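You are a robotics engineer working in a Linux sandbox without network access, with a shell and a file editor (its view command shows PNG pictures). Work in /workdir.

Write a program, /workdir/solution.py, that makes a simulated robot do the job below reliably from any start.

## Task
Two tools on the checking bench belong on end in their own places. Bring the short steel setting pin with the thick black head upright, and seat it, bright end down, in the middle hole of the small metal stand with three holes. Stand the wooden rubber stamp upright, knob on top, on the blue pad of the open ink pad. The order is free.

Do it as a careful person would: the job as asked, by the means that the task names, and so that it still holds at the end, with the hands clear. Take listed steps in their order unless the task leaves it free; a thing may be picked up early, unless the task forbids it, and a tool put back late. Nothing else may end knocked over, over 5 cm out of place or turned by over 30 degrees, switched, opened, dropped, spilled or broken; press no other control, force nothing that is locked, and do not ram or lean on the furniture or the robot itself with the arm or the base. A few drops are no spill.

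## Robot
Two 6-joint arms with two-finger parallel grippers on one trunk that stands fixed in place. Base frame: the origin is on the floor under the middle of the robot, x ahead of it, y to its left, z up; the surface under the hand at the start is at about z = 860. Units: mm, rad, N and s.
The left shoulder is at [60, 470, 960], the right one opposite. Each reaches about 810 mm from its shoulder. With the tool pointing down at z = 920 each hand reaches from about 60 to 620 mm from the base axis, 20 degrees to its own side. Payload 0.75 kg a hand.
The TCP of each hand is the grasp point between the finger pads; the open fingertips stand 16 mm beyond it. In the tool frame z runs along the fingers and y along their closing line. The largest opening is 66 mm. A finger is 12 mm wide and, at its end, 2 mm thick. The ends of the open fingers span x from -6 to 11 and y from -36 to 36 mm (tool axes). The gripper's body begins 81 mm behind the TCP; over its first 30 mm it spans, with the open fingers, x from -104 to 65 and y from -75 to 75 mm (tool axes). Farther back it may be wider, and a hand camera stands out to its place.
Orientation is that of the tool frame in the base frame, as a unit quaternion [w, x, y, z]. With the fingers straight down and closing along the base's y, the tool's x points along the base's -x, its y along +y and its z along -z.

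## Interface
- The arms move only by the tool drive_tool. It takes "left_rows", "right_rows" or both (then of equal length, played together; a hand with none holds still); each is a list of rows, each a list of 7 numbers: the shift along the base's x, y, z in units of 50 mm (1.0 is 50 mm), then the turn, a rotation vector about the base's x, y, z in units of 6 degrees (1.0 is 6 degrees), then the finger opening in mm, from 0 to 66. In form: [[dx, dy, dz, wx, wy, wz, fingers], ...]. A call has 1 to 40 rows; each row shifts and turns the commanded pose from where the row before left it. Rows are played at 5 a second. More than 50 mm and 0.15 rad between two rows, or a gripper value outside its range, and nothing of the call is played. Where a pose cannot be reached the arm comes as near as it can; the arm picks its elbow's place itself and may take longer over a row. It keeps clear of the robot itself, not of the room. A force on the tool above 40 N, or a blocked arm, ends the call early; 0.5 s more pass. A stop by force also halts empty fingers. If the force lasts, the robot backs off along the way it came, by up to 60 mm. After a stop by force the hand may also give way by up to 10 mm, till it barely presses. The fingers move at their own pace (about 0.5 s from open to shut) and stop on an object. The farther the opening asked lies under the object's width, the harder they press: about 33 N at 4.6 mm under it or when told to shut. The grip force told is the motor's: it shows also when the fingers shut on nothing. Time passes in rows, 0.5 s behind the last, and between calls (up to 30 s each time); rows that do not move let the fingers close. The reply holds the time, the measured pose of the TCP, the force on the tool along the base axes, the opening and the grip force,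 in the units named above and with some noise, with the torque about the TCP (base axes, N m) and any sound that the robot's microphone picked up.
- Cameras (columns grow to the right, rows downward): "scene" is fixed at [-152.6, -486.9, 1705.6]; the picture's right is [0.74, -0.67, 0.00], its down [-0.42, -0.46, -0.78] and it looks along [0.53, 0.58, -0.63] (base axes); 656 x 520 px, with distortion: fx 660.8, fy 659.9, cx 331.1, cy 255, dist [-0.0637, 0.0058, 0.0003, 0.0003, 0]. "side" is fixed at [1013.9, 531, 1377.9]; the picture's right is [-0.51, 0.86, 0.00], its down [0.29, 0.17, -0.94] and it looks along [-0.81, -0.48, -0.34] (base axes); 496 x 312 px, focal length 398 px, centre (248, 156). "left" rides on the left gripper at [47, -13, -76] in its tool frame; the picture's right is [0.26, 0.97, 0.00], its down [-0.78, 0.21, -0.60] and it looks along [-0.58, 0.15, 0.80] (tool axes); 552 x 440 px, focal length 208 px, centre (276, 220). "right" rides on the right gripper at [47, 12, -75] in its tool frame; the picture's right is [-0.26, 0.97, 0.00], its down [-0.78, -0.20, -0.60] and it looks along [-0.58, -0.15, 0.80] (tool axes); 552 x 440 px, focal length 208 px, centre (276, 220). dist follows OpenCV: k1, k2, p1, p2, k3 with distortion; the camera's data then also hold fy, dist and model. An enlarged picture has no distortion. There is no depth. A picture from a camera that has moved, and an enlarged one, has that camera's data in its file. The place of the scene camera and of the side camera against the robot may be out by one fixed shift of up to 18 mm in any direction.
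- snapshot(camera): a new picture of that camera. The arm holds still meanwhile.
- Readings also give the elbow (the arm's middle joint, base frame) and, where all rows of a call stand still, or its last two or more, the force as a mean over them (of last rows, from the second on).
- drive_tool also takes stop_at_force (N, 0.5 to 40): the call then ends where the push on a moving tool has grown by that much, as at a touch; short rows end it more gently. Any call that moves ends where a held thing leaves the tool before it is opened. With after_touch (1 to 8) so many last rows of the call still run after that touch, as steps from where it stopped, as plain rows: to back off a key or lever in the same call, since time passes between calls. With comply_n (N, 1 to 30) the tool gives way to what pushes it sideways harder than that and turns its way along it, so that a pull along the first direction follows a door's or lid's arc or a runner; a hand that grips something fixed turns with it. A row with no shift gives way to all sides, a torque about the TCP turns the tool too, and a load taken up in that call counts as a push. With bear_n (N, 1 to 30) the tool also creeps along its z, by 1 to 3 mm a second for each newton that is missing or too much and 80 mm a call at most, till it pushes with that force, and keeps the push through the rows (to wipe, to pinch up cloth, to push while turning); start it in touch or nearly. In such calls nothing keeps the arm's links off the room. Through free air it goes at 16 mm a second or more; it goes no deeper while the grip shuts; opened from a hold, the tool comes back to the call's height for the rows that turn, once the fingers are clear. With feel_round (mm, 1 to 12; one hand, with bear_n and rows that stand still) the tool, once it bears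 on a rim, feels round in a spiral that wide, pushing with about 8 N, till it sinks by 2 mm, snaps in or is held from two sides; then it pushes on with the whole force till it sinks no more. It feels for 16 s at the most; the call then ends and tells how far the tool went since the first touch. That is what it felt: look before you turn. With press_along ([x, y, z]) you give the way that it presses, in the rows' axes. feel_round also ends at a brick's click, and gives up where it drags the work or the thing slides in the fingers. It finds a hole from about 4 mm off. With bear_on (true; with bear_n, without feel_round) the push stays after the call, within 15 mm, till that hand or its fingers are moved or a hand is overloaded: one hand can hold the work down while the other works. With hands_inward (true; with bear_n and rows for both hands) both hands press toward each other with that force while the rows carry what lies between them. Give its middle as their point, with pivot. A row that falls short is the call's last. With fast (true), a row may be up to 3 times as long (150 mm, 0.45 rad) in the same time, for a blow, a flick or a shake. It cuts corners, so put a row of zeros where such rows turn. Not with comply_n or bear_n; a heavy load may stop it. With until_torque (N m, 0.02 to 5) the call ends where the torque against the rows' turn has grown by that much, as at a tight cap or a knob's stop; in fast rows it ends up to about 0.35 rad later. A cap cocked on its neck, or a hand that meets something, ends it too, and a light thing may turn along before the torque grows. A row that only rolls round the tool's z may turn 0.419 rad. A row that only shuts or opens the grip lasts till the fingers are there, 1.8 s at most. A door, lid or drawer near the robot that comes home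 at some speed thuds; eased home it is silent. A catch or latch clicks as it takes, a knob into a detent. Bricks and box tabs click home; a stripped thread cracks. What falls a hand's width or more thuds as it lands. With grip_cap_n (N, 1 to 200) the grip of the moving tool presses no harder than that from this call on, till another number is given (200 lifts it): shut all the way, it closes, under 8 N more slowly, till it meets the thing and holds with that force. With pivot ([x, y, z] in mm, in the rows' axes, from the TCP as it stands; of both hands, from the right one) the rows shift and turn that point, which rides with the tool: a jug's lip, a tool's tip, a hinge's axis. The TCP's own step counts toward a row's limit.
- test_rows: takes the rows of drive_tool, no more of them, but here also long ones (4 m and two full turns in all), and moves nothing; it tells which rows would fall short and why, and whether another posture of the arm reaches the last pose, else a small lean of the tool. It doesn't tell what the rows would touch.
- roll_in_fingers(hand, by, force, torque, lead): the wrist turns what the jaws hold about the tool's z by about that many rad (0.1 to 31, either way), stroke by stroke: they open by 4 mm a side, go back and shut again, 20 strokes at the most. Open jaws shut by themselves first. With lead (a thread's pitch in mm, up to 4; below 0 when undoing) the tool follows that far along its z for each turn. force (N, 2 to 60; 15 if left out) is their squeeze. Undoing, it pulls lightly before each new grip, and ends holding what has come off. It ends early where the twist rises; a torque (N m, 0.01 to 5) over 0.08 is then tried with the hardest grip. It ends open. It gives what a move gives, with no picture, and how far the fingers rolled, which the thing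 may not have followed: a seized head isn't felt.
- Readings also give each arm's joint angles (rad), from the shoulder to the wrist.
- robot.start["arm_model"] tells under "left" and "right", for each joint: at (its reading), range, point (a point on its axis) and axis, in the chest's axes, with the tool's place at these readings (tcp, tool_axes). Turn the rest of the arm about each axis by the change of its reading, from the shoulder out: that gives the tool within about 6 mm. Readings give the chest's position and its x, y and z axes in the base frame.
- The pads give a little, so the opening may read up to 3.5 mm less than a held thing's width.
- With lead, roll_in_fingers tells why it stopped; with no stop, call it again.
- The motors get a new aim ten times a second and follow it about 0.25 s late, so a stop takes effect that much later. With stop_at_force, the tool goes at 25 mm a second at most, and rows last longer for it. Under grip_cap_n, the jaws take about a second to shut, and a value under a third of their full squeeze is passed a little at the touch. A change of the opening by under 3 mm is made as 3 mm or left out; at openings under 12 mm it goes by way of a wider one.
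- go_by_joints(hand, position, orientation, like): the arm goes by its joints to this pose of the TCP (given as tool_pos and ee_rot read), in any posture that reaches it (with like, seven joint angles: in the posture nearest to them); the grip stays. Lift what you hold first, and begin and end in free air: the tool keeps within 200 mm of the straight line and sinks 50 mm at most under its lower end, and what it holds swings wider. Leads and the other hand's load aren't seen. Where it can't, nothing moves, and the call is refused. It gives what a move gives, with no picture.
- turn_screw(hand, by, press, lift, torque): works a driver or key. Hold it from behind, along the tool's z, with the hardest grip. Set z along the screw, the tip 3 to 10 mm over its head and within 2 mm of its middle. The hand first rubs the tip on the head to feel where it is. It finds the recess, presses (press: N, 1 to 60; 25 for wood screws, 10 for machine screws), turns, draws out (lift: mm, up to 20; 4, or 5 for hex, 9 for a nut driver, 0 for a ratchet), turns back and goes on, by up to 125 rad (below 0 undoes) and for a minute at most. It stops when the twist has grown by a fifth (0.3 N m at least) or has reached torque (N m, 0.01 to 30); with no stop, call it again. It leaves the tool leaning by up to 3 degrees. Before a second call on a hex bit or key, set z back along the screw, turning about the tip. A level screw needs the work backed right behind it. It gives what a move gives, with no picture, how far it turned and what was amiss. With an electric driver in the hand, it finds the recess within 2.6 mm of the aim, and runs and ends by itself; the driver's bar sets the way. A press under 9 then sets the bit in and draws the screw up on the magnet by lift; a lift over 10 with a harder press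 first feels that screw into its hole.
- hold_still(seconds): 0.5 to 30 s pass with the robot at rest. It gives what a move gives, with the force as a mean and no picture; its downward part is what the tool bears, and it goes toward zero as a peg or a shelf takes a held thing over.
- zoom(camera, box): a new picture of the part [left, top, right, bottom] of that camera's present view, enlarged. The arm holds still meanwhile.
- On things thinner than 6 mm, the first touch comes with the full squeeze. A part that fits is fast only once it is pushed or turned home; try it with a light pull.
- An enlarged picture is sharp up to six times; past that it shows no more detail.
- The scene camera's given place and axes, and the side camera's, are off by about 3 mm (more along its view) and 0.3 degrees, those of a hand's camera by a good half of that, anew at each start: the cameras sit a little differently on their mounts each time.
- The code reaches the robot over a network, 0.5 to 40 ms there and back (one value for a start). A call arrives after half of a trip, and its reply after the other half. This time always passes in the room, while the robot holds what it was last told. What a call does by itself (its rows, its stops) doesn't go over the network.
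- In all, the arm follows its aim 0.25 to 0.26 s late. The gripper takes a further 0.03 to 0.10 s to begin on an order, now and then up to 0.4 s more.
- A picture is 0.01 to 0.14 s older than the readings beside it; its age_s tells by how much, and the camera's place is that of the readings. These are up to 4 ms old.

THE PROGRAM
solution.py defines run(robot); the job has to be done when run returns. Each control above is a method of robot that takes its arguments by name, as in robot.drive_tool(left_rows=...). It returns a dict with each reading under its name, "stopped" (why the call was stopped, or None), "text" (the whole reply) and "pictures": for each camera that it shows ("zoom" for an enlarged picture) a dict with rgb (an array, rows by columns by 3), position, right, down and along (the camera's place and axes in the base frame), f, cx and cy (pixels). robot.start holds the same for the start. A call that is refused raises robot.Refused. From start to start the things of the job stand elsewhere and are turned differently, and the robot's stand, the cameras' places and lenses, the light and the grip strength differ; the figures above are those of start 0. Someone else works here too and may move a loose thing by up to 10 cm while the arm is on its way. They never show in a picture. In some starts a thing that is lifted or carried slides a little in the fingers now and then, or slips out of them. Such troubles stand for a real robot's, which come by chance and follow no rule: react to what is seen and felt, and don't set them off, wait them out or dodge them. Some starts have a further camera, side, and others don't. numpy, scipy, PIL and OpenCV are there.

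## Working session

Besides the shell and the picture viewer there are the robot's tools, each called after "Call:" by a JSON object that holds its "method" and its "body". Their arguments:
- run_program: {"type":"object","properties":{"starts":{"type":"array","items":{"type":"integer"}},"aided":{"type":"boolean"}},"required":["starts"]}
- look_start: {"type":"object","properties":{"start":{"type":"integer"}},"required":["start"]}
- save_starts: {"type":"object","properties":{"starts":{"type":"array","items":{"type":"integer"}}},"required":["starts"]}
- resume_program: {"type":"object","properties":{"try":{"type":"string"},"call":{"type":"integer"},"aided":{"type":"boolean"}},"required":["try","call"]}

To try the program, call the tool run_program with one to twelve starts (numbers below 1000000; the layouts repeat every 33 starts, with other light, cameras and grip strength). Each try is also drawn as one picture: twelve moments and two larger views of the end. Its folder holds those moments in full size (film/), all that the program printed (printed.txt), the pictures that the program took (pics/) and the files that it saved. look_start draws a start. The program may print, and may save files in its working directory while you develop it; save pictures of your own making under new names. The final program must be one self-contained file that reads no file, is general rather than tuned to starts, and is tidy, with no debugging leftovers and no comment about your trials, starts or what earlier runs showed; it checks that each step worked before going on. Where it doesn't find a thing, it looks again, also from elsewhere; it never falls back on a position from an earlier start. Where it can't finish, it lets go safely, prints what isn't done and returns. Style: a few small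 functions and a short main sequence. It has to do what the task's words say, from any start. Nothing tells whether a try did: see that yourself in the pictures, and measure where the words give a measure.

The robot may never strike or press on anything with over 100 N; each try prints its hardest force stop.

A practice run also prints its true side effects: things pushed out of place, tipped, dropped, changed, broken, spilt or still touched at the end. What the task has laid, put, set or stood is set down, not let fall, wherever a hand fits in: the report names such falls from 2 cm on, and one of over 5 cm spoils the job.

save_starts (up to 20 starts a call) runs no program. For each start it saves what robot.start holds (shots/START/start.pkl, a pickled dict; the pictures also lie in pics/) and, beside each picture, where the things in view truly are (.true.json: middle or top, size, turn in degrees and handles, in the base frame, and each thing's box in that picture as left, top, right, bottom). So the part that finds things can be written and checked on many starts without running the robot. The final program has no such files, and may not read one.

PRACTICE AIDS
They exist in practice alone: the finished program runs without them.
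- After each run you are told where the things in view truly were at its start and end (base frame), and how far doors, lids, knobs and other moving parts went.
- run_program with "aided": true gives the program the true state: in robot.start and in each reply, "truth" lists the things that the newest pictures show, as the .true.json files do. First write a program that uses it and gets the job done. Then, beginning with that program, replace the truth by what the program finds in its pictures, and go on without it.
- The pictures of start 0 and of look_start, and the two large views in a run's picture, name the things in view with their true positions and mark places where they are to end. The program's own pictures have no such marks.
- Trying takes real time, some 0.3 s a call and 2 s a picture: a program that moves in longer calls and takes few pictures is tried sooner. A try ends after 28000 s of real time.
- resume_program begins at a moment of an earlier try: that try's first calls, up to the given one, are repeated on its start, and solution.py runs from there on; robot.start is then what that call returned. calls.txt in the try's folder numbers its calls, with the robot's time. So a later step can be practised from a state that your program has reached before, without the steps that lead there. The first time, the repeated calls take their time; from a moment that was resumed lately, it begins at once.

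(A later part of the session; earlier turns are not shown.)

```bash
cd /workdir && sed -n 1,520p solution.py
```

```text
"""Seats the setting pin in the middle hole of its stand, and stands the rubber stamp on the ink pad.

Things are found by fitting their outlines to pictures. The arms' readings are a few degrees off, so
every close step is measured with the hand's own camera. Units are mm and rad; a pose is a 4 x 4 matrix.
"""
from itertools import product

import cv2
import numpy as np
from numpy.lib.stride_tricks import sliding_window_view
from numpy.linalg import inv, norm
from scipy.spatial import ConvexHull
from scipy.spatial.transform import Rotation

X, Y, Z = np.eye(3)
DEG = np.pi / 180
BENCH = 860.                                     # height of the bench top
RAIL_LOW, RAIL_LIP, RAIL_TOP = 885., 898., 905.  # underside, front edge and top of the flat rail along the bench
MID_BENCH = np.array([125, 160])                 # distances from the rail that are well clear of it and of the bench's edge


class Trouble(Exception):
    """A step did not work out; the job is taken up again from a fresh look."""


# ---------------------------------------------------------------- geometry

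def first(entry):
    return entry[0]


def unit(v):
    return v / np.maximum(norm(v, axis=-1, keepdims=True), 1e-9)


def pose(R=np.eye(3), p=(0, 0, 0)):
    T = np.eye(4)
    T[:3, :3], T[:3, 3] = R[:3, :3], p
    return T


def shift(v):
    return pose(p=v)


def turn(vector, about=(0, 0, 0)):
    R = cv2.Rodrigues(np.array(vector, float))[0]
    return pose(R, about - R @ about)


def turn_between(A, B):
    return Rotation.from_matrix(B[:3, :3] @ A[:3, :3].T).as_rotvec()


def apply(T, points):
    return np.asarray(points, float) @ T[:3, :3].T + T[:3, 3]


def round_of(step):
    """Turns about z, all the way round in steps of so many degrees."""
    return np.array([turn(Z * a * DEG) for a in range(0, 360, step)])


# ---------------------------------------------------------------- shapes

def lathe(profile, x=0):
    """The corners of a round body with these (radius, height) rings."""
    a = np.arange(28) * 2 * np.pi / 28
    return [(x + r * np.cos(b), r * np.sin(b), z) for r, z in profile for b in a]


def stack(*layers):
    """The corners of a body with these rectangular (x from, x to, y from, y to, z) layers."""
    return [(x, y, z) for x0, x1, y0, y1, z in layers for x in (x0, x1) for y in (y0, y1)]


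def slab(*layers):
    return stack(*[(-length / 2, length / 2, -width / 2, width / 2, z) for length, width, z in layers])


class Part:
    """A convex body or a flat patch; look names the shade in which its outline shows."""

    def __init__(self, points, look=None):
        self.points, self.look = np.array(points, float), look
        solid = np.ptp(self.points[:, 2]) > 0
        self.planes = np.unique(ConvexHull(self.points).equations.round(4), axis=0) if solid else None

    def distance(self, points):
        return (points @ self.planes[:, :3].T + self.planes[:, 3]).max(1)

    def hides(self, eye, points, beyond=False):
        """Which lines of sight pass through the part before (or also beyond) their points."""
        if self.planes is None:
            return np.zeros(len(points), bool)
        slope = (points - eye) @ self.planes[:, :3].T + 1e-9
        t = -(self.planes @ np.append(eye, 1) + .15) / slope
        return np.where(slope < 0, t, 0).max(1) < np.where(slope > 0, t, 9 if beyond else 1).min(1)


class Thing:
    """A rigid thing, upright in its own frame with the origin under its foot."""

    def __init__(self, name, shade, parts, rests, leans=(), width=None):
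        self.name, self.shade, self.parts = name, shade, parts
        self.rests, self.leans = rests, list(leans)  # how it may lie on the bench, and against something
        self.width = width                           # its thickness where the fingers take it
        self.points = np.vstack([part.points for part in parts])
        self.middle = (self.points.min(0) + self.points.max(0)) / 2
        self.radius = norm(self.points - self.middle, axis=1).max()
        self.hull = Part(self.points[::1 + len(self.points) // 100])
        self.pose = None

    def centre(self, T=None):
        return apply(self.pose if T is None else T, self.middle)

    def height(self, T):
        """How far it is above the bench in this pose."""
        return apply(T, self.points)[:, 2].min() - BENCH

    def sunk(self, T, eye, drop):
        """The pose moved along the line of sight from the eye till it is lower by drop."""
        ray = self.centre(T) - eye
        return shift(-ray * drop / ray[2]) @ T

    def resting(self, R, xy):
        T = shift(np.append(xy[:2], 0) - self.centre(R)) @ R
        return shift(-Z * self.height(T)) @ T


def leaning(axis, tilts, step):
    return [yaw @ turn(axis * tilt * DEG) for tilt in tilts for yaw in round_of(step)]


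HOLE_TOP, HOLE_BOTTOM, HOLE_DEPTH, HOLE_PITCH = 38., 12., 26., 40.
PAD_TOP, PAD_SIZE, RUBBER_SIZE, BLOCK_SIZE = 14., (100, 62), (58, 26), (62, 30)
LID = 55  # how much further than the pad its open lid may reach

PIN = Thing('setting pin', 'dark', [
    Part(lathe([(5.2, 0), (5.9, .7), (5.9, 46)]), 'any'),
    Part(lathe([(11, 45), (11, 79.2), (9.2, 81)]), 'dark')],
    leaning(X, [90], 10), leaning(X, [0], 360) + leaning(X, [45, 68, 112], 15), width=22)
STAMP = Thing('rubber stamp', 'wood', [
    Part(slab((*RUBBER_SIZE, 0), (*RUBBER_SIZE, 4)), 'wood'),
    Part(slab((58, 26, 3), (61.5, 29.5, 5), (61.5, 29.5, 15), (58, 26, 17)), 'wood'),
    Part(lathe([(9, 16), (7.3, 36)]), 'wood'),
    Part(lathe([(7.3, 35.3), (15.7, 58), (15.8, 61), (14.9, 67.7), (11.7, 71.8), (.1, 78)]), 'wood')],
    leaning(X, [89], 15) + leaning(Y, [108], 15) + leaning(X, [0], 15), leaning(X, [18, 36, 54, 72, 105], 15), width=32)
STAND = Thing('pin stand', 'any', [Part(slab((120, 50, 0), (120, 50, 11), (118, 48, 12)), 'any')] + [
    Part(lathe(profile, x), look) for x in (-HOLE_PITCH, 0, HOLE_PITCH) for profile, look in (
        ([(14.8, HOLE_BOTTOM - 1), (14.8, HOLE_TOP - .1)], 'any'), ([(14.8, HOLE_TOP)], 'any'), ([(8.2, HOLE_TOP)], 'any'))],
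    leaning(X, [0], 10)[:18])
PAD = Thing('ink pad', 'blue', [Part(slab((*PAD_SIZE, PAD_TOP)), 'blue'), Part(slab((110, 72, 0), (110, 72, PAD_TOP - 1)))],
            leaning(X, [0], 10)[:18])
THINGS, TARGET, SEAT = (PIN, STAMP, STAND, PAD), {PIN: STAND, STAMP: PAD}, {PIN: HOLE_BOTTOM, STAMP: PAD_TOP}


def fingers(gap):
    """Both fingers at this opening, in the tool frame."""
    blade = stack((-2, 10, 0, 3, 16), (-13, 22, 0, 23, -42), (-17, 25, 0, 26, -81))
    knuckle = stack((8, 27, 8, 30, -44), (8, 27, 8, 30, -81))
    return [Part((np.array(body) + Y * gap / 2) * (1, side, 1)) for body in (blade, knuckle) for side in (-1, 1)]


BODY = [Part(stack((-108, 70, -80, 80, -77), (-108, 70, -80, 80, -115))), Part(slab((110, 110, -115), (110, 110, -250)))]


def rails(edge):
    """The flat rail with its front at this x, and the box rail behind it."""
    return [Part(stack(*[(edge + x0, edge + x1, -700, 700, z) for z in heights]))
            for x0, x1, heights in ((0, 100, (RAIL_LOW, RAIL_TOP)), (128, 216, (RAIL_LOW, BENCH + 104)))]


# ---------------------------------------------------------------- pictures

GOOD_FIT = {PIN: .44, STAND: .38, STAMP: .24, PAD: .18}  # the least quality of a fit that is believed
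SURE_FIT = {PIN: .54, STAND: .5, STAMP: .45, PAD: .42}   # the quality that ends a search


def camera_pose(pic):
    return pose(np.array([pic['right'], pic['down'], pic['along']], float).T, pic['position'])


def project(pic, points):
    d = apply(inv(camera_pose(pic)), points)
    xy = d[..., :2] / np.maximum(d[..., 2:], 1e-3)
    k1, k2 = pic.get('dist', (0, 0))[:2]
    r2 = np.minimum((xy ** 2).sum(-1, keepdims=True), 2)
    return xy * (1 + k1 * r2 + k2 * r2 ** 2) * (pic['f'], pic.get('fy', pic['f'])) + (pic['cx'], pic['cy'])


def in_frame(pic, uv):
    return ((uv > 1) & (uv < np.array(pic['rgb'].shape[1::-1]) - 2)).all(-1)


def hidden(pic, points):
    """Which points lie behind one of the picture's screens: the fingers, the rails or another thing."""
    out = np.zeros(len(points), bool)
    for parts, place, beyond in pic['screens']:
        eye, local = apply(inv(place), pic['position']), apply(inv(place), points)
        for part in parts:
            out |= part.hides(eye, local, beyond)
    return out


def blur(image, sigma):
    return cv2.GaussianBlur(image, (0, 0), float(sigma))


def shades(pic, grid):
    """The picture sampled at a grid of places: its shades by name, and where the grid is in view."""
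    uv = (project(pic, grid) - .5).astype(np.float32)
    inside = in_frame(pic, uv)
    stride = np.median(norm(np.diff(uv, axis=0), axis=-1)[inside[1:]]) if inside[1:].any() else 1
    rgb = pic['rgb'].astype(np.float32) + 1
    cast = np.median(rgb[::4, ::4] / rgb[::4, ::4].mean(-1, keepdims=True), axis=(0, 1))
    rgb = cv2.remap(blur(rgb / cast, np.clip(.45 * stride, .3, 4)), uv, None, cv2.INTER_LINEAR, borderMode=cv2.BORDER_REPLICATE)
    red, green, blue = np.log(rgb + 20).transpose(2, 0, 1)
    return {'grey': rgb.mean(-1) + 15, 'wood': 2.4 * np.maximum(red - green, 0), 'blue': np.maximum(blue - red, 0)}, inside


def flat_view(pic, grid):
    """The shades at a grid of places, and which of these are in sight."""
    shade, inside = shades(pic, grid)
    inside[inside] = ~hidden(pic, grid[inside])
    return shade, inside


def rail_edge(pic, place, depth, width, share):
    """The x of the first rise in brightness round a place that runs along y and has a share of the strongest, or None."""
    x, y = np.meshgrid(np.arange(-depth, depth, 1.), np.linspace(-width, width, 80), indexing='ij')
    rises = []
    for skew in np.arange(-4, 5) * .03:
        shade, inside = flat_view(pic, place + np.dstack([x + skew * y, y, 0 * x]))
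        steps = zip(np.log(shade['grey'][4:] / shade['grey'][:-4]), inside[4:] & inside[:-4])
        rises.append(np.array([np.median(row[seen]) if seen.sum() > 25 else 0 for row, seen in steps]))
    rise = max(rises, key=max)
    strong = np.flatnonzero(rise > max(.08, share * rise.max()))
    return place[0] + x[strong[0] + rise[strong[0]:strong[0] + 6].argmax(), 0] + 2 if len(strong) else None


def spots(pic, thing, rail, count):
    """The places in front of the rail that look most like the thing."""
    x, y = np.meshgrid(np.arange(210, 660, 2.), np.arange(-520, 560, 2.), indexing='ij')
    grid = np.dstack([x, y, np.full_like(x, thing.centre(thing.resting(thing.rests[0], X))[2])])
    shade, inside = flat_view(pic, grid)
    if thing.shade == 'any':
        slope = np.array(np.gradient(np.log(blur(shade['grey'], 1))))
        a, b = slope / (norm(slope, axis=0) + .03)
        aa, ab, bb = blur(a * a, 5), blur(a * b, 5), blur(b * b, 5)
        cue = blur(aa + bb - np.hypot(aa - bb, 2 * ab), 14)  # edges that run in all directions
    elif thing.shade == 'dark':
        cue = blur(cv2.morphologyEx(np.log(shade['grey']), cv2.MORPH_BLACKHAT, np.ones((1, 29))), 4)
    else:
        cue = blur(shade[thing.shade], thing.radius / 8)
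    cue = cue * inside * (x < rail + 40)
    peaks = (cue == cv2.dilate(cue, np.ones((31, 31)))) & (cue > .25 * cue.max())
    return grid[peaks][np.argsort(-cue[peaks])[:count]]


class View:
    """The picture round a place, as a camera aimed at that place would see it at so many pixels to the mm."""

    FAINT = {'dark': .025, 'any': .02, 'wood': .05, 'blue': .05}  # the slope at which an edge counts half

    def __init__(self, pic, centre, radius, scale):
        self.pic, self.eye = pic, np.array(pic['position'], float)
        along = unit(centre - self.eye)
        down = unit(np.cross(along, pic['right']))
        self.axes = np.stack([np.cross(down, along), down, along], 1)
        self.scale, self.f, self.c = scale, scale * norm(centre - self.eye), int(radius * scale)
        u, v = np.meshgrid(*[np.arange(-self.c, self.c + 1.)] * 2)
        self.shade, self.inside = shades(pic, self.eye + np.dstack([u, v, np.full_like(u, self.f)]) @ self.axes.T)
        self.slopes = {name: np.dstack(np.gradient(blur(image, .8))[::-1]) * self.inside[..., None]
                       for name, image in self.shade.items()}
        self.slopes['dark'] = self.slopes['any'] = -self.slopes['grey'] / blur(self.shade['grey'], 3)[..., None]
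        self.maps = {}

    def project(self, points):
        d = (points - self.eye) @ self.axes
        return d[..., :2] / np.maximum(d[..., 2:], 1) * self.f + self.c

    def outline(self, thing, T, step):
        """Points on the thing's outline with their outward normals and looks, and which of them are in sight."""
        eye, pieces = apply(inv(T), self.eye), []
        for part in [part for part in thing.parts if part.look]:
            uv = self.project(apply(T, part.points))
            ring = cv2.convexHull(uv.astype(np.float32), returnPoints=False).ravel()
            ring = np.append(ring, ring[0])
            sides = np.diff(uv[ring], axis=0)
            run = np.append(0, np.cumsum(norm(sides, axis=1)))
            share, i = np.modf(np.interp(np.arange(step / 2, run[-1], step), run, np.arange(len(ring))))
            i = i.astype(int)
            points = part.points[ring[i]] + share[:, None] * (part.points[ring[i + 1]] - part.points[ring[i]])
            own = ~np.any([other.hides(eye, points, part.look == 'wood') for other in thing.parts if other is not part], 0)
            pieces.append((points[own], unit(sides[i[own], ::-1] * (1, -1)), np.full(own.sum(), part.look)))
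        points, normals, looks = map(np.concatenate, zip(*pieces))
        points = apply(T, points)
        u, v = np.clip(self.project(points), 0, 2 * self.c).round().astype(int).T
        return points, normals, looks, self.inside[v, u] & ~hidden(self.pic, points)

    def colour_match(self, thing, T):
        """The share of the thing's colour that lies within its outline; for a grey thing, the share of that which is grey."""
        covered = np.zeros(self.inside.shape, np.uint8)
        for part in [part for part in thing.parts if part.look]:
            corners = self.project(apply(T, part.points)).clip(-1e4, 1e4).round().astype(np.int32)
            cv2.fillConvexPoly(covered, cv2.convexHull(corners), 1)
        if thing.shade in self.shade:
            coloured = (self.shade[thing.shade] > .25) & self.inside
            return covered[coloured].sum() / (coloured.sum() + 1)
        return 1 - covered[(self.shade['wood'] + self.shade['blue'] > .35) & self.inside].sum() / (covered.sum() + 1)

    def strength(self, look, slope, normal):
        """From 0 to 1, how well a slope of the shade marks an edge with this outward normal."""
        across = -(slope * normal).sum(-1)
        beside = slope[..., 0] * normal[..., 1] - slope[..., 1] * normal[..., 0]
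        return np.maximum((abs(across) if look == 'any' else across) - 1.5 * abs(beside), 0) / self.FAINT[look]

    def match(self, thing, T, span):
        """The score and the pose of the best shift of the thing across the view, by up to span pixels."""
        points, normals, looks, seen = self.outline(thing, T, 3)
        u, v = np.clip(self.project(points), 0, 2 * self.c).round().astype(int).T
        heading = np.round(np.arctan2(normals[:, 1], normals[:, 0]) / (2 * np.pi) * 24).astype(int) % 24
        score = np.zeros((2 * span + 1,) * 2)
        for look in set(looks):
            if look not in self.maps:
                maps = [self.strength(look, self.slopes[look], R[:2, 0]).astype(np.float32) for R in round_of(15)]
                maps = np.array([blur(cv2.dilate(m / (m + 1), np.ones((3, 3))), 1) for m in maps])
                self.maps[look] = sliding_window_view(np.pad(maps, ((0, 0), (span, span), (span, span))), score.shape, (1, 2))
            pick = seen & (looks == look)
            score += self.maps[look][heading[pick], v[pick], u[pick]].sum(0) / (.75 * seen.sum() + .25 * len(seen))
        dv, du = np.subtract(np.unravel_index(score.argmax(), score.shape), span)
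        return score.max(), shift(self.axes @ (du, dv, 0) / self.scale) @ T

    def edges(self, uv, normals, looks, reach):
        """For each point: how far out along its normal the best edge within reach lies, and its merit."""
        s = np.arange(-reach, reach + .1, .5)
        at = (uv[:, None] + s[:, None] * normals[:, None]).astype(np.float32)
        power = np.zeros(at.shape[:2])
        for look in set(looks):
            pick = looks == look
            power[pick] = self.strength(look, cv2.remap(self.slopes[look], at[pick], None, cv2.INTER_CUBIC), normals[pick, None])
        before, here, after = power[:, :-2], power[:, 1:-1], power[:, 2:]
        merit = here / (here + 1) * ((here > before) & (here >= after))
        best = np.arange(len(uv)), (merit * np.exp(-(s[1:-1] / reach) ** 2)).argmax(1)
        fine = .25 * (before - after)[best] / np.minimum((before - 2 * here + after)[best], -1e-9)
        return s[best[1] + 1] + np.clip(fine, -.5, .5), merit[best]

    def fit(self, thing, T, guess, firmness):
        """Draws the outline onto the edges, held to the guess by a 6 x 6 weight. Gives the quality and the pose."""
        if thing is PIN:  # its roll does not show, and must not drift
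            firmness = firmness + 1e6 * np.outer(*[np.append(0 * Z, guess[:3, 2])] * 2)
        for reach in (12, 9, 7, 5, 4, 3, 3):
            points, normals, looks, seen = self.outline(thing, T, 3)
            if seen.sum() < max(20, .2 * len(seen)):
                return 0, T
            points, normals, centre = points[seen], normals[seen], thing.centre(T)
            uv = self.project(points)
            offset, merit = self.edges(uv, normals, looks[seen], reach)
            J = np.stack([((self.project(points + .01 * axis) - uv) * normals).sum(1) * 100 for axis in (X, Y, Z)], 1)
            J = np.hstack([J, np.cross(points - centre, J)])
            pull = firmness @ np.append(thing.centre(guess) - centre, turn_between(T, guess))
            step = np.zeros(6)
            for width in reach / np.array([2, 3, 4, 4]):
                weight = .15 * merit / (1 + ((J @ step - offset) / width) ** 2) ** 2 / width ** 2
                step = np.linalg.solve(J.T @ (J * weight[:, None]) + firmness, J.T @ (weight * offset) + pull)
            T = shift(step[:3]) @ turn(step[3:], centre) @ T
        support = (merit * np.exp(-((J @ step - offset) / 1.5) ** 2)).sum() / (.75 * seen.sum() + .25 * len(seen))
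        return support * self.colour_match(thing, T), T


def firmness(mm, degrees, frame=np.eye(4)):
    """The weight of a guess that is good to so many mm and degrees, along and about the frame's axes."""
    R = np.kron(np.eye(2), frame[:3, :3])
    return R @ np.diag(np.append(np.ones(3) * mm, np.ones(3) * degrees * DEG) ** -2) @ R.T


def locate(pic, thing, guesses, span, firm):
    """The quality and the pose of the best fit near any of the guesses, up to span mm across the view."""
    centre = np.mean([thing.centre(T) for T in guesses], 0)
    coarse, fine = (View(pic, centre, 1.15 * thing.radius + span, scale) for scale in (1, 2.5))
    ranked = sorted(((*coarse.match(thing, T, span), T) for T in guesses), key=first, reverse=True)
    fits = [(*fine.fit(thing, T, guess, firm), guess) for _, T, guess in ranked[:6]]
    quality, T, guess = max(fits, key=first)
    if .15 < quality < SURE_FIT[thing] + .05:  # it may have caught on a shadow or a wrong edge
        nudges = [turn(way * 8 * DEG, thing.centre(T)) for way in (0 * X, X, Y, Z, -X, -Y, -Z)]
        nudges += [shift(fine.axes @ way * 7) for way in (X, Y, -X, -Y)]
        fits += [fine.fit(thing, nudge @ T, guess, firm) for nudge in nudges]
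    return max(fits, key=first)[:2]


# ---------------------------------------------------------------- arms

SHOULDERS = {'left': np.array([60, 470, 960.]), 'right': np.array([60, -470, 960.])}
UPPER_ARM, FOREARM, HAND = np.array([59.5, 0, 300]), 300., 199.8
LOWEST = np.array([-2.3, -1.2, .6, -2.95, .25, -2.95])   # joint angles that plans keep within
HIGHEST = np.array([2.3, 1.18, 2.6, 2.95, 2.1, 2.95])
COMFORT = np.array([.5, .4, .4, .5, .4, .4])             # and how far from these they had better stay
BACKLASH = np.array([3, 19, 8, 3, 3, 3]) / 1000          # how far a joint trails its command, either way
HOLD, GRIP = Z * 61, np.array([-1, 0, 6.])               # the point that is held: in the thing, and in the tool
OPEN, EMPTY = 30, 6                                      # how much wider than a thing the fingers open; the gap of empty ones


class Arm:
    """One arm, steered by its joint angles so that their friction can be allowed for."""

    def __init__(self, robot, side):
        self.robot, self.side, self.shoulder = robot, side, SHOULDERS[side]
        self.load = self.held = None  # the thing in the fingers, and its pose in the tool frame
        self.read(robot.start)
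        self.mount = inv(self.pose) @ camera_pose(robot.start['pictures'][side])
        self.command, self.opening = self.q, 66
        self.lead = self.lag = np.zeros(6)  # what the command is ahead by to bear the weight, and the joints behind by friction

    def forward(self, q):
        upper = turn(Z * q[0]) @ turn(Y * q[1])
        fore = upper @ turn(Y * q[2])
        tool = fore @ turn(Z * q[3]) @ turn(Y * q[4]) @ turn(Z * q[5])
        return pose(tool, self.shoulder + apply(upper, UPPER_ARM) + FOREARM * fore[:3, 2] + HAND * tool[:3, 2])

    def joints(self, T):
        """The joint angles for a tool pose, or for an array of them."""
        x, y, z = np.moveaxis(T[..., :3, 3] - HAND * T[..., :3, 2] - self.shoulder, -1, 0)
        span, upper, lean = np.sqrt(x * x + y * y + z * z), norm(UPPER_ARM), np.arctan2(np.hypot(x, y), z)
        rise, sink = (np.arccos(np.clip((a * a + span * span - b * b) / (2 * a * span), -1, 1))
                      for a, b in ((upper, FOREARM), (FOREARM, upper)))
        swing, shoulder, pitch = np.arctan2(y, x), lean - rise - np.arctan2(UPPER_ARM[0], UPPER_ARM[2]), lean + sink
        fore = Rotation.from_euler('ZY', np.stack([swing, pitch], -1).reshape(-1, 2)).as_matrix().reshape(T[..., :3, :3].shape)
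        W = np.swapaxes(fore, -1, -2) @ T[..., :3, :3]
        return np.stack([swing, shoulder, pitch - shoulder, np.arctan2(W[..., 1, 2], W[..., 0, 2]),
                         np.arccos(np.clip(W[..., 2, 2], -1, 1)), np.arctan2(W[..., 2, 1], -W[..., 2, 0])], -1)

    def strain(self, T):
        """The cost of tool poses: nought if comfortable, infinite beyond the limits or with the hand's body in the bench."""
        q = self.joints(T)
        room = np.minimum(q - LOWEST, HIGHEST - q)
        lowest = (T[..., 2, :3] @ BODY[0].points.T).min(-1) + T[..., 2, 3]
        return np.where((room > 0).all(-1) & (lowest > BENCH - 2), (np.maximum(1 - room / COMFORT, 0) ** 2).sum(-1), np.inf)

    def read(self, reply):
        R = Rotation.from_quat(np.roll(reply[self.side + '_ee_rot'], -1)).as_matrix()
        self.pose, self.gap = pose(R, reply[self.side + '_tool_pos']), reply[self.side + '_finger_gap']
        self.q = self.joints(self.pose)
        if self.load:
            self.load.pose = self.pose @ self.held

    def play(self, commands):
        """Plays a list of commanded joint angles."""
        poses = [self.forward(q) for q in [self.command, *commands]]
        rows = [[*map(float, (B[:3, 3] - A[:3, 3]) / 50), *map(float, turn_between(A, B) / (6 * DEG)), self.opening]
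                for A, B in zip(poses, poses[1:])]
        for i in range(0, len(rows), 40):
            reply = self.robot.drive_tool(**{self.side + '_rows': rows[i:i + 40]})
            self.read(reply)
            self.command = commands[:i + 40][-1]
            if reply['stopped'] or abs(self.q - self.command).max() > .2:
                self.command, self.lag = self.q, np.zeros(6)
                raise Trouble(f'the {self.side} arm stopped short: {reply["stopped"] or "it did not follow"}')

    def follow(self, path, pace=1.):
        """Goes through these joint angles, taking up the backlash where a joint turns back. Tells whether it got on."""
        start, here, command, commands = self.pose[:3, 3], self.q, self.command, []
        for q in path:
            change = q - here
            slack = (self.lag + np.sign(change) * BACKLASH) * np.clip(abs(change) / .002, 0, 1)
            way = [self.forward(here + change * i / 8) for i in range(9)]
            effort = max(max(norm(B[:3, 3] - A[:3, 3]) / 25, norm(turn_between(A, B)) / .11) for A, B in zip(way, way[1:]))
            count = int(np.ceil(max(8 * effort, abs(change).max() / .11, .01) / pace))
            commands += [command + slack + change * i / count for i in range(count + 1)]
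            here, command, self.lag = q, commands[-1], self.lag - slack
        self.play(commands)
        got_on = norm(self.pose[:3, 3] - start) > norm(way[-1][:3, 3] - start) / 2
        if got_on:
            self.lead = self.command - self.q + self.lag
        return got_on

    def move(self, T, pace=.25):
        q = self.joints(T)
        if (q < LOWEST - (.12, .12, .28, .12, .12, .12)).any() or (q > HIGHEST + .06).any() or abs(q - self.q).max() > 1.2:
            raise Trouble(f'the {self.side} arm cannot reach on from here')
        return self.follow([q], pace)

    def ease(self):
        """Takes back what was commanded in vain against an obstacle."""
        self.play([self.q + self.lead])
        self.lag = np.zeros(6)

    def touch_down(self, reach):
        """Sinks in small steps until the load bears on something, and tells whether it did within reach."""
        start, heights = self.pose, [self.pose[2, 3]]
        while heights[-1] > heights[0] - reach and len(heights) < reach:
            self.move(shift(Z * (heights[-1] - 3 - heights[0])) @ start)
            heights.append(self.pose[2, 3])
            if len(heights) > 3 and heights[-4] - heights[-1] < 3:
                self.ease()
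                return True
        return False

    def grip(self, opening):
        self.opening = float(opening)
        self.play([self.command] * 3)


# ---------------------------------------------------------------- the work cell

def tool_pose(place, heading, lean):
    """A tool at this place that leans away from straight down toward the heading, with its camera behind."""
    return shift(place) @ turn(Z * heading * DEG) @ turn(Y * (180 - lean) * DEG)


def known_things(besides):
    return [thing for thing in THINGS if thing.pose is not None and thing is not besides]


class Cell:
    """The arms, the cameras and what is known of the bench."""

    def __init__(self, robot):
        self.robot = robot
        self.arms = {side: Arm(robot, side) for side in SHOULDERS}
```

```bash
cd /workdir && sed -n 520,1070p solution.py
```

```text
        self.arms = {side: Arm(robot, side) for side in SHOULDERS}
        self.rail = None  # the x of the rail's front edge
        for thing in THINGS:
            thing.pose = None

    def nearest_arm(self, place):
        return min(self.arms.values(), key=lambda arm: norm(arm.shoulder - place))

    def loaded_arm(self):
        return next((arm for arm in self.arms.values() if arm.load), None)

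    # ---- looking

    def picture(self, camera, places=None, radius=0):
        """A new picture, enlarged round the places if any are given and in view."""
        lens, arm, box = self.robot.start['pictures'][camera], self.arms.get(camera), None
        if places is not None:
            T = arm.pose @ arm.mount if arm else camera_pose(lens)
            lens = {**lens, 'right': T[:3, 0], 'down': T[:3, 1], 'along': T[:3, 2], 'position': T[:3, 3]}
            size = np.array(lens['rgb'].shape[1::-1])
            uv = project(lens, [place + radius * way for place in places for way in [*T[:3, :3].T, *-T[:3, :3].T]]).clip(0, size)
            half = size * np.clip((np.ptp(uv, axis=0) / size).max(), 1 / 6, 1) / 2
            centre = np.clip((uv.min(0) + uv.max(0)) / 2, half, size - half)
            box = [int(v) for v in (*(centre - half), *(centre + half))]
        reply = self.robot.zoom(camera=camera, box=box) if box else self.robot.snapshot(camera=camera)
        pic = reply['pictures']['zoom' if box else camera]
        return {**pic, 'screens': [(fingers(arm.gap), camera_pose(pic) @ inv(arm.mount), True)] if arm else []}

    def screened(self, pic, thing):
        """The picture with the rails and the other things as further screens, which may hide some of the thing."""
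        others = [(other.parts, other.pose, False) for other in known_things(thing)]
        return {**pic, 'screens': pic['screens'] + others + [(rails(self.rail), np.eye(4), False)]}

    def share_in_sight(self, pic, thing):
        seen = View(self.screened(pic, thing), thing.centre(), thing.radius, 1).outline(thing, thing.pose, 3)[3]
        return seen.sum() / (len(seen) + 1)

    def examine(self, camera, thing, spot, again=True):
        """The quality and the pose of the best fit of a thing that lies anyhow at this spot."""
        pic = self.screened(self.picture(camera, [spot], 1.15 * thing.radius + 25), thing)
        guesses = [shift(spot - thing.centre(R)) @ R for R in thing.rests + thing.leans]
        guesses = [thing.sunk(T, pic['position'], thing.height(T)) for T in guesses]
        quality, T = locate(pic, thing, guesses, 30, firmness(15, 10 if thing.leans else 3))
        if thing is PIN and abs(T[2, 2]) > .12:  # from the side, a flat pin looks much like one that is propped up
            flat = locate(pic, thing, guesses[:len(thing.rests)], 30, firmness(15, (4, 4, 10)))
            if flat[0] > max(quality - .1, GOOD_FIT[thing]):
                quality, T = flat
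        if camera not in self.arms:  # from afar, the bench tells the distance better than the size does
            T = thing.sunk(T, pic['position'], thing.height(T))
        head = apply(T, [HOLD])
        if thing is PIN and (hidden(pic, head) | ~in_frame(pic, project(pic, head))).any():  # any stripe may pass for its shaft
            return 0, T
        off_centre = norm(np.cross(unit(spot - pic['position']), thing.centre(T) - spot))
        if again and quality > GOOD_FIT[thing] and off_centre > 20:  # a better fit may lie just outside the search
            return max((quality, T), self.examine(camera, thing, thing.centre(T), False), key=first)
        return quality, T

    def search(self, camera, things, likely=(), least=GOOD_FIT):
        """Looks for things at the likely places and then all over the view. Those not found have no pose after."""
        pic = self.picture(camera)
        if camera == 'scene' or not self.rail:
            self.rail = rail_edge(pic, np.array([530, 0, RAIL_LIP]), 130, 350, 0) or self.rail
        for thing in things if self.rail else ():
            best = least[thing], None
            for spot in [*likely, *spots(pic, thing, self.rail, 5)]:
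                best = max(best, self.examine(camera, thing, spot), key=first)
                if best[0] > SURE_FIT[thing]:
                    break
            thing.pose = T = best[1]
            if camera in self.arms and T is not None and apply(T, thing.points)[:, 0].max() > self.rail - 40:
                lip = np.array([self.rail, thing.centre()[1], RAIL_LIP + np.clip(thing.height(T), -20, 15)])
                self.rail = rail_edge(pic, lip, 26, 80, .6) or self.rail

    def find(self, *things):
        """Finds things that have no pose, with the fixed cameras and then with the hands' cameras from several places."""
        views = [(camera, None) for camera in ('scene', 'side') if camera in self.robot.start['pictures']]
        views += [('right', -130), ('left', 130), ('right', -330), ('left', 330), ('right', 0)]
        for least, (camera, y) in product((SURE_FIT, GOOD_FIT), views):
            if all(thing.pose is not None for thing in things):
                return
            if y is None:
                self.park()
            else:
                self.look_at(self.arms[camera], np.array([400, y, BENCH + 80]))
            self.search(camera, [thing for thing in things if thing.pose is None], least=least)
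        for thing in things:
            if thing.pose is None:
                raise Trouble(f'cannot see the {thing.name}')

    def inspect(self, thing, arm=None, like=None):
        """Finds out how a thing lies with a close look, following it if it has moved. Gives the arm that looked."""
        for heading in (None, None, 60, -60):
            self.find(thing)
            place = thing.centre()
            eye = arm or self.nearest_arm(place)
            self.look_at(eye, place, like if heading is None else tool_pose(place, heading, 20))
            self.search(eye.side, [thing], [place])
            if thing.pose is not None and norm(thing.centre() - place) < 50:
                return eye
        raise Trouble(f'the {thing.name} is not where it seemed to be')

    def track(self, pic, thing, span, degrees=4):
        """Updates the pose of a thing that is known to within span mm, and tells whether it was seen there."""
        ray = unit(thing.centre() - pic['position'])
        guesses = [shift(ray * depth * span) @ thing.pose for depth in (0, -.4, .4)]
        if thing is STAND:  # one hole looks like the next
            guesses += [thing.pose @ shift(X * side * HOLE_PITCH) for side in (-1, 1)]
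        quality, T = locate(self.screened(pic, thing), thing, guesses, span, firmness(span / 2, degrees))
        if quality > GOOD_FIT[thing]:
            thing.pose = T
        return quality > GOOD_FIT[thing]

    def track_load(self, arm, pic=None):
        """Updates how the load sits in the fingers, where it may have slid or swung, and tells whether it showed."""
        thing = arm.load
        if arm.gap < EMPTY:
            raise Trouble(f'the {thing.name} has left the fingers')
        pic = self.screened(pic or self.picture(arm.side, [thing.centre()], thing.radius + 20), thing)
        tool = camera_pose(pic) @ inv(arm.mount)
        swings = [Y * angle for angle in (0, -10, 10, -20, 20, -32, 32, -45, 45)]
        swings += [12 * X, -12 * X, 12 * Z, -12 * Z] if thing is STAMP else []
        guesses = [tool @ turn(swing * DEG, GRIP) @ arm.held for swing in swings]
        quality, T = locate(pic, thing, guesses, 15, firmness((6, 3, 6), 10, tool))
        if thing is PIN:  # the sheen on its head can make it seem smaller, so a change must fit the better the further off it is
            unchanged = locate(pic, thing, guesses[:1], 4, firmness(.3, .3))
            further = norm(thing.centre(T) - pic['position']) - norm(thing.centre(unchanged[1]) - pic['position'])
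            if unchanged[0] > max(quality - .03 - .015 * further, GOOD_FIT[thing]):
                quality, T = unchanged
        if quality > GOOD_FIT[thing]:
            arm.held, thing.pose = inv(tool) @ T, T
        return quality > GOOD_FIT[thing]

    # ---- moving

    def clearance(self, T, gap, skip=None, held=None):
        """How near the hand in this pose comes to anything but skip; skip moves along with it if it is held."""
        moving = [(part, T) for part in fingers(gap) + BODY] + ([] if held is None else [(skip.hull, T @ held)])
        fixed = [(thing.hull, thing.pose) for thing in known_things(skip)]
        marks = [apply(place, part.points) for part, place in fixed]
        if self.rail:
            fixed += [(part, np.eye(4)) for part in rails(self.rail)]
            marks += [[(self.rail + x, T[1, 3] + y, z) for y in range(-200, 200, 10)] for x, z in ((0, RAIL_TOP), (128, BENCH + 104))]
        corners = np.vstack([apply(place, part.points) for part, place in moving])
        gaps = [part.distance(apply(inv(place), corners)).min() for part, place in fixed]
        gaps += [part.distance(apply(inv(place), np.vstack(marks))).min() for part, place in moving if marks]
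        return min([corners[:, 2].min() - BENCH] + gaps)

    def crowding(self, T, gap, skip=None):
        """The cost of how little room the hand has in this pose and on its way there."""
        room = min(self.clearance(T @ shift(-Z * back), gap, skip) for back in (0, 30))
        return max(1 - room / 8, 0) ** 2 if room > -12 else np.inf

    def cheapest(self, arm, poses, costs):
        """Which of these tool poses costs least, counting the arm's strain, its way there and the room that it has."""
        costs = costs + arm.strain(poses) + abs(arm.joints(poses) - arm.q).sum(1) / 20
        cost, i = min((costs[i] + self.crowding(poses[i], 66, arm.load), i) for i in np.argsort(costs)[:25])
        if not np.isfinite(cost):
            raise Trouble(f'the {arm.side} arm has no way to get there')
        return i

    def swing(self, arm, q):
        """Goes to these joint angles on as low a way as is clear."""
        for lift in (0, .04, .08, .14, .22, .32):
            start, end = arm.q - lift * np.eye(6)[1], q - lift * np.eye(6)[1]
            room = [self.clearance(arm.forward(on_way), arm.gap, arm.load, arm.held) for on_way in np.linspace(start, end, 16)]
            if min(room) > (20 if lift else min(20, room[0] - 1, room[-1] - 1)):
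                break
        arm.follow([start, end, q] if lift else [q])

    def park(self, besides=None):
        for arm in self.arms.values():
            q = arm.joints(tool_pose((300, arm.shoulder[1], BENCH + 290), 0, 0))
            if arm is not besides and not arm.load and abs(arm.q - q).max() > .2:
                self.swing(arm, q)

    def level_way(self, arm, T):
        """Joint angles by which to turn the pin round on its way to a pose: low over the open bench, with level fingers.

        From sloping fingers it would roll a long way if it slipped.
        """
        ways = []
        for place in product(self.rail - MID_BENCH, arm.pose[1, 3] + np.arange(-160, 161, 40), [T[2, 3]]):
            upright = [tool_pose(place, np.arctan2(-R[0, 1], R[1, 1]) / DEG, 0) for R in (arm.pose, T)]
            way = arm.joints(np.array([shift(Z * (22 - PIN.height(U @ arm.held))) @ U for U in upright] + [pose(T, place)]))
            rolls = np.unwrap([arm.joints(np.array([arm.pose, T, T]))[:, 5], way[:, 5]], axis=0)[1]
            way[:, 5] = rolls.clip(LOWEST[5] + .05, HIGHEST[5] - .05)
            poses = np.array([arm.forward(q) for q in way])
            if min(self.clearance(U, arm.gap, PIN, arm.held) for U in poses) > 15:
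                ways.append((arm.strain(poses).sum() + norm(place - arm.pose[:3, 3]) / 300, way))
        cost, way = min(ways, key=first, default=(np.inf, []))
        return way if cost < np.inf else []

    def travel(self, arm, T):
        self.park(besides=arm)
        slopes = [abs(arm.forward(q)[2, 1]) for q in np.linspace(arm.q, arm.joints(T), 9)]
        sloping = arm.load is PIN and max(slopes) > max(slopes[0], slopes[-1]) + .2
        for q in [*(self.level_way(arm, T) if sloping else []), arm.joints(T)]:
            self.swing(arm, q)

    def look_at(self, arm, place, like=None):
        """Brings the hand to where its camera sees the place well, past the stamp if it holds that."""
        like = tool_pose(place, 0, 10) if like is None else like
        ways = [(tool_pose(place, heading, lean) @ shift((-10, aside, -back)), back / 100)
                for heading in range(0, 360, 15) for lean in (0, 10, 20, 30, 40) for back in (140, 200)
                for aside in ((-125, 125) if arm.load is STAMP else (0,))]
        poses = np.array([T for T, _ in ways])
        costs = np.array([cost + norm(turn_between(like, T)) for T, cost in ways])
        if self.rail:  # from behind its edge, the rail may hide the place
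            costs += np.maximum((poses @ arm.mount)[:, 0, 3] + 25 - self.rail, 0) / 40
        self.travel(arm, poses[self.cheapest(arm, poses, costs)])


# ---------------------------------------------------------------- planning

SLANTS = {PIN: (50, 62), STAMP: (0, 30)}  # the slants of grasp at which the camera sees the thing's foot and its place
DETOUR = 3.5                              # the cost of a direct move from which it may pay to set the thing down on the way


def grasps(start):
    """Tool poses in the frame of a thing that lies so, their slants, and their costs.

    The slant is positive where the camera is on the side of the thing's foot, and so can watch it.
    """
    slants = np.array([0, 15, 30, 40, 48, 55, 62, 70, 80, 90, 105, 120, -30, -55, -75, -90, -105])
    headings, slants = (grid.ravel() for grid in np.meshgrid(range(0, 360, 15), slants))
    poses = np.array([tool_pose(HOLD, *way) @ shift(-GRIP) for way in zip(headings, slants)])
    slope = abs((start @ poses)[:, 2, 1])  # the fingers should close on a level line
    return poses, slants, abs(slants) / 100 + (slants < 0) * .5 + (slope / .3) ** 2


def pad_places(rail):
    """For each way round, the stamp's pose in the pad's frame that is furthest from the rim and the rail, and its cost."""
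    offsets = np.array([(x, y, PAD_TOP) for x in range(-40, 41) for y in range(-20, 21)])
    places, costs = [], []
    for R in round_of(10):
        to_rim = (np.array(PAD_SIZE) / 2 - abs(offsets[:, :2]) - abs(R[:2, :2]) @ RUBBER_SIZE / 2).min(1)
        to_rail = rail - apply(PAD.pose, offsets)[:, 0] - abs((PAD.pose @ R)[0, :2]) @ BLOCK_SIZE / 2
        margin = np.minimum(to_rim, to_rail - 4) + 3 * np.minimum(to_rim - 1, 0) - .05 * norm(offsets[:, :2], axis=1)
        places.append(shift(offsets[margin.argmax()]) @ R)
        costs.append(max(1 - margin.max() / 16, 0) ** 2 * 2)
    return np.array(places), np.where(np.array(costs) < min(costs) + .8, costs, np.inf)


def final_places(cell, thing):
    """The poses in which the thing may end, and their costs."""
    places, costs = (shift(Z * HOLE_BOTTOM) @ round_of(15), np.zeros(24)) if thing is PIN else pad_places(cell.rail)
    return TARGET[thing].pose @ places, costs


def spare_places(cell, thing, tilt=0):
    """Poses on free parts of the bench, costed by how well the arm nearest to the target could take the thing from there.

    With a tilt, a lying thing has its top raised by so many degrees.
    """
    near = thing if TARGET[thing].pose is None else TARGET[thing]
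    shoulder, places, costs = cell.nearest_arm(near.centre()).shoulder, [], []
    for xy in np.array(list(product(cell.rail - MID_BENCH, range(-350, 351, 35)))):
        gaps = [norm(other.centre()[:2] - xy) - other.radius - thing.radius - LID * (other is PAD) for other in known_things(thing)]
        back = shoulder[:2] - xy
        top = np.append(unit(back), 0) if thing is PIN else np.append(unit(back) / 3, 1)  # where its top had best point
        cost = ((norm(back) - 470) / 120) ** 2 + (2 - min([50, *gaps]) / 25) ** 2 + tilt / 4
        places += [thing.resting(turn(np.cross(R[:3, 2], Z) * tilt * DEG) @ R, xy) for R in thing.rests]
        costs += [cost + 3 * max(1 - R[:3, 2] @ top, 0) for R in thing.rests]
    best, rolls = np.argsort(costs)[:len(costs) // 2], round_of(15 if thing is PIN else 180)
    return (np.array(places)[best, None] @ rolls).reshape(-1, 4, 4), np.repeat(np.array(costs)[best], len(rolls))


def easiest_move(cell, thing, goals, goal_costs, slants=(-120, 120)):
    """The cost, the arm and the grasp of the easiest way to move the thing to one of the goals."""
    height = thing.height(thing.pose)
    start = shift(-Z * height * (height < 12)) @ thing.pose
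    poses, slant, costs = grasps(start)
    costs = np.where((slants[0] <= slant) & (slant <= slants[1]), costs, np.inf)
    options = []
    for arm in cell.arms.values():
        taking = costs + np.maximum(*(arm.strain(start @ poses @ shift(-Z * back)) for back in (0, 45)))
        for i in np.argsort(taking)[:40]:
            cost = taking[i] + cell.crowding(start @ poses[i], thing.width + OPEN, thing)
            putting = goal_costs + arm.strain(goals @ poses[i]) if cost < np.inf else []
            options += [(cost + putting[k], arm, poses[i], goals[k]) for k in np.argsort(putting)[:3]]
    options = [(cost + cell.crowding(goal @ grasp, 66, thing), arm, grasp)
               for cost, arm, grasp, goal in sorted(options, key=first)[:30]]
    return min(options, key=first, default=(np.inf, None, None))


def plan(cell, thing):
    """The arm and the grasp for the next move, and whether this is to the thing's place rather than to a spare one."""
    places, costs = final_places(cell, thing)
    cost, arm, grasp = easiest_move(cell, thing, places, costs - costs.min(), SLANTS[thing])
    if cost > DETOUR:
        spare_cost, *way = easiest_move(cell, thing, *spare_places(cell, thing))
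        if spare_cost + DETOUR / 2 < min(cost, 4 * DETOUR):
            return *way, False
    if cost > 3 * DETOUR:
        thing.pose = None
        raise Trouble(f'no hand can take the {thing.name} as it seems to lie')
    return arm, grasp, True


# ---------------------------------------------------------------- handling

def close_in(cell, thing, arm, grasp):
    """Steers the open fingers round the thing by the hand's camera, till they are there or rest on something."""
    shortfall = 0
    for back, span in ((25, 25), (8, 15), (0, 10), (0, 10), (0, 10), (0, 10), (None, 10)):
        expected, pic = thing.pose, cell.picture(arm.side, [thing.centre()], thing.radius + span)
        if not cell.track(pic, thing, span) or norm(turn_between(expected, thing.pose)) > 20 * DEG:
            raise Trouble(f'the {thing.name} is no longer where it was')
        miss = apply(inv(arm.pose) @ thing.pose, HOLD) - GRIP
        if norm(miss / (2.5, 3, 3)) < 1 or back is None or shortfall > 7:
            break
        goal = thing.pose @ grasp @ shift(-Z * back)
        tips = min(apply(goal, part.points)[:, 2].min() for part in fingers(arm.gap))
        goal[2, 3] += max(BENCH + thing.height(thing.pose) - 1 - tips, 0)  # no fingertip below what the thing lies on
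        arm.move(goal)
        shortfall += 0 if back else norm(arm.pose[:3, 3] - goal[:3, 3])
    if shortfall > 7:
        arm.ease()
    if (abs(miss) > (9, 10, 14)).any():
        raise Trouble(f'the fingers do not get round the {thing.name}')


def pick(cell, thing, arm, grasp):
    """Grips the thing and lifts it clear of the bench and the rail."""
    arm.grip(thing.width + OPEN)
    cell.travel(arm, thing.pose @ grasp @ shift(-Z * 55))
    close_in(cell, thing, arm, grasp)
    held = inv(arm.pose) @ thing.pose
    arm.grip(0)
    if not -9 < arm.gap - thing.width < 5:
        raise Trouble(f'the fingers missed the {thing.name}')
    arm.load, arm.held = thing, shift(-Y * apply(held, HOLD)[1]) @ held
    points = apply(thing.pose, thing.points)
    away = -X * np.clip(points[:, 0].max() + 25 - cell.rail, 0, 80)
    if (points[points[:, 2] < RAIL_LOW, 0] > cell.rail - 12).any():
        arm.move(shift(away + 6 * Z) @ arm.pose)
        away = 0
    arm.move(shift(away + 35 * Z) @ arm.pose)
    cell.track_load(arm)


def release(arm):
    """Opens the fingers and draws them back along their length."""
    arm.load = arm.held = None
    arm.grip(66)
    arm.move(shift(10 * Z) @ arm.pose @ shift(-Z * 55))


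def best_place(cell, arm):
    """The final pose of the load that suits the way it is held."""
    places, costs = final_places(cell, arm.load)
    poses = places @ inv(arm.held)
    if arm.load is PIN:  # the hand should not look along the row of holes
        costs = costs + .5 * (poses[:, :3, 0] @ STAND.pose[:3, 0]) ** 2 + .5 * (poses[:, :3, 2] @ STAND.pose[:3, 0]) ** 2
    return places[cell.cheapest(arm, poses, costs)]


def bring_over(cell, arm, height):
    """Carries the load to a height over its place. Gives that place in the target's frame."""
    place = best_place(cell, arm)
    cell.travel(arm, shift(Z * height) @ place @ inv(arm.held))
    return inv(TARGET[arm.load].pose) @ place


def sight(cell, arm, place, span):
    """Looks at the load and its target, and gives where its foot is from its place."""
    thing, target = arm.load, TARGET[arm.load]
    pic = cell.picture(arm.side, [thing.centre(), target.centre()], 60)
    if not cell.track_load(arm, pic) and thing is PIN:
        raise Trouble(f'lost sight of the {thing.name}')
    seen = cell.track(pic, target, span, 1.5)
    offset = (inv(target.pose) @ thing.pose)[:3, 3] - place[:3, 3]
    if not seen and offset[2] > 8 and cell.share_in_sight(pic, target) > (.6 if offset[2] > 32 else .3):
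        raise Trouble(f'the {target.name} is no longer where it was')
    return offset


def hover(arm, place, height):
    return arm.move(TARGET[arm.load].pose @ shift(Z * height) @ place @ inv(arm.held), pace=.15)


def sink_into_hole(cell, arm, place):
    """Lowers the pin step by step, steering its tip over the hole or sliding it off the rim. Tells whether it went in."""
    heights = [np.inf]
    while len(heights) < 6 or heights[-6] - heights[-1] > 1.5:
        offset = sight(cell, arm, place, 25 if heights[-1] > 10 else 6)
        heights.append(offset[2] - HOLE_DEPTH)
        if heights[-1] < -3:
            return norm(offset[:2]) < 10
        if abs(heights[-1]) < 1.5:
            hover(arm, shift(-offset * (.5, .5, 0)) @ place, offset[2] - 1.2)
        else:
            hover(arm, place, offset[2] - max(heights[-1] / 2, 3.5))
    arm.ease()
    return False


def insert_pin(cell, arm):
    place = bring_over(cell, arm, HOLE_DEPTH + 17)
    for _ in range(4):
        if sink_into_hole(cell, arm, place):
            hover(arm, place, 6)
            if arm.touch_down(15) and sight(cell, arm, place, 6)[2] < 8:
                return release(arm)
        hover(arm, place, HOLE_DEPTH + 12)
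    raise Trouble('the pin does not go into the hole')


def sink_to_pad(cell, arm, place):
    """Lowers the stamp step by step to just over the pad. Tells whether it got past the rail."""
    for height, span in ((40, 25), (22, 12), (10, 12)):
        sight(cell, arm, place, span)
        if not hover(arm, place, height) and height < RAIL_TOP - BENCH - PAD_TOP:
            arm.ease()
            return False
    return True


def set_stamp(cell, arm):
    place = bring_over(cell, arm, 55)
    for slack in (-3, -2, -1, 0):
        if not sink_to_pad(cell, arm, place):
            place = inv(PAD.pose) @ shift(-4 * X) @ PAD.pose @ place
        elif arm.touch_down(32):
            sight(cell, arm, place, 6)
            if in_place(STAMP, slack):
                return release(arm)
        hover(arm, place, 50)
    raise Trouble('the stamp does not come to stand on the pad')


def set_aside(cell, arm):
    """Sets the load down on the bench, where it can be taken afresh; foot first, if the hand keeps it from lying flat."""
    places, costs = map(np.concatenate, zip(*[spare_places(cell, arm.load, tilt) for tilt in (0, 20, 40)]))
    place = places[cell.cheapest(arm, places @ inv(arm.held), costs)]
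    cell.travel(arm, shift(Z * 35) @ place @ inv(arm.held))
    cell.track_load(arm)
    arm.move(shift(Z * 14) @ place @ inv(arm.held))
    arm.touch_down(40)
    release(arm)


def recover(cell, arm):
    """Gets a hand clear after trouble, keeping hold of a load that is still there."""
    if arm.load:
        arm.grip(0)
        if arm.gap > EMPTY:
            return arm.move(shift(Z * np.clip(60 - arm.load.height(arm.load.pose), 0, 40)) @ arm.pose)
        arm.load.pose = arm.load.resting(arm.load.rests[0], arm.load.centre())
        arm.load = arm.held = None
    if arm.pose[2, 3] < BENCH + 110:
        release(arm)


# ---------------------------------------------------------------- the job

def in_place(thing, slack=0):
    """Whether the thing stands where it belongs, going by the latest poses."""
    T = inv(TARGET[thing].pose) @ thing.pose
    if T[2, 2] < np.cos(12 * DEG) or T[2, 3] > SEAT[thing] + 10:
        return False
    if thing is PIN:
        return norm(thing.centre(T)[:2]) < 10
    return (abs(apply(T, slab((*RUBBER_SIZE, 0)))[:, :2]) < np.array(PAD_SIZE) / 2 + 2.5 + slack).all()


def confirmed(cell, camera, thing):
    """Whether one picture shows the thing in its place: either of the two, and the other where it then has to be."""
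    target = TARGET[thing]
    before = thing.pose, target.pose
    if any(T is None for T in before) or thing.pose[2, 2] < np.cos(20 * DEG) or norm(thing.centre() - target.centre()) > 90:
        return False
    pic = cell.picture(camera, [thing.centre(), target.centre()], 85)
    aside, span = (thing.centre() - target.centre()) * (1, 1, 0) * (thing is STAMP), 10 if thing is PIN else 30
    offset = aside + Z * (SEAT[thing] + thing.middle[2] - target.middle[2])
    for one, other, sign in ((target, thing, 1), (thing, target, -1)):
        if cell.track(pic, one, 30):
            other.pose = shift(one.centre() + sign * offset - other.centre()) @ other.pose
            if cell.track(pic, other, span):
                height = (inv(target.pose) @ thing.pose)[2, 3] - SEAT[thing]
                thing.pose = thing.sunk(thing.pose, pic['position'], np.clip(height, -span / 2, span / 2))
                if in_place(thing):
                    return True
        thing.pose, target.pose = before
    return False


def attempt(cell, thing, regrasp):
    """One go at bringing the thing to its place; tells whether it is seen there afterwards."""
    arm, target = cell.loaded_arm(), TARGET[thing]
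    if arm and (regrasp or arm.load is not thing):
        return set_aside(cell, arm)
    if arm:
        cell.inspect(target, arm, like=arm.pose)
        cell.track_load(arm)
    else:
        cell.find(thing, target)
        if confirmed(cell, cell.inspect(thing).side, thing):
            return True
        arm, grasp, direct = plan(cell, thing)
        if direct:
            cell.inspect(target, arm)
        pick(cell, thing, arm, grasp)
        if not direct:
            return set_aside(cell, arm)
    (insert_pin if thing is PIN else set_stamp)(cell, arm)
    cell.look_at(arm, target.centre() + 25 * Z, like=arm.pose)
    return confirmed(cell, arm.side, thing)


def guarded(step, cell, *arguments):
    """Runs a step and gives its result; after trouble it gets the hands clear and gives None."""
    try:
        return step(cell, *arguments)
    except (Trouble, cell.robot.Refused) as trouble:
        print(trouble)
        for arm in cell.arms.values() if step is not recover else ():
            guarded(recover, cell, arm)


def do_job(cell, thing):
    """Keeps at it till the thing is in its place or stays out of sight, with a new grasp if the same one has failed twice."""
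    failures = misses = 0
    for _ in range(12):
        if guarded(attempt, cell, thing, failures > 1):
            return True
        failures = failures + 1 if cell.loaded_arm() else 0
        misses = misses + 1 if thing.pose is None else 0
        if misses == 2:
            break
    for _ in range(3):
        if cell.loaded_arm():
            guarded(set_aside, cell, cell.loaded_arm())
    return False


def run(robot):
    cell = Cell(robot)
    guarded(Cell.search, cell, 'scene', THINGS)
    for thing in (PIN, STAMP):
        do_job(cell, thing)
    for thing in (PIN, STAMP):
        guarded(Cell.park, cell)
        if not (guarded(confirmed, cell, 'scene', thing) or do_job(cell, thing)):
            print(f'not done: the {thing.name} is not in its place')
    guarded(Cell.park, cell)
```

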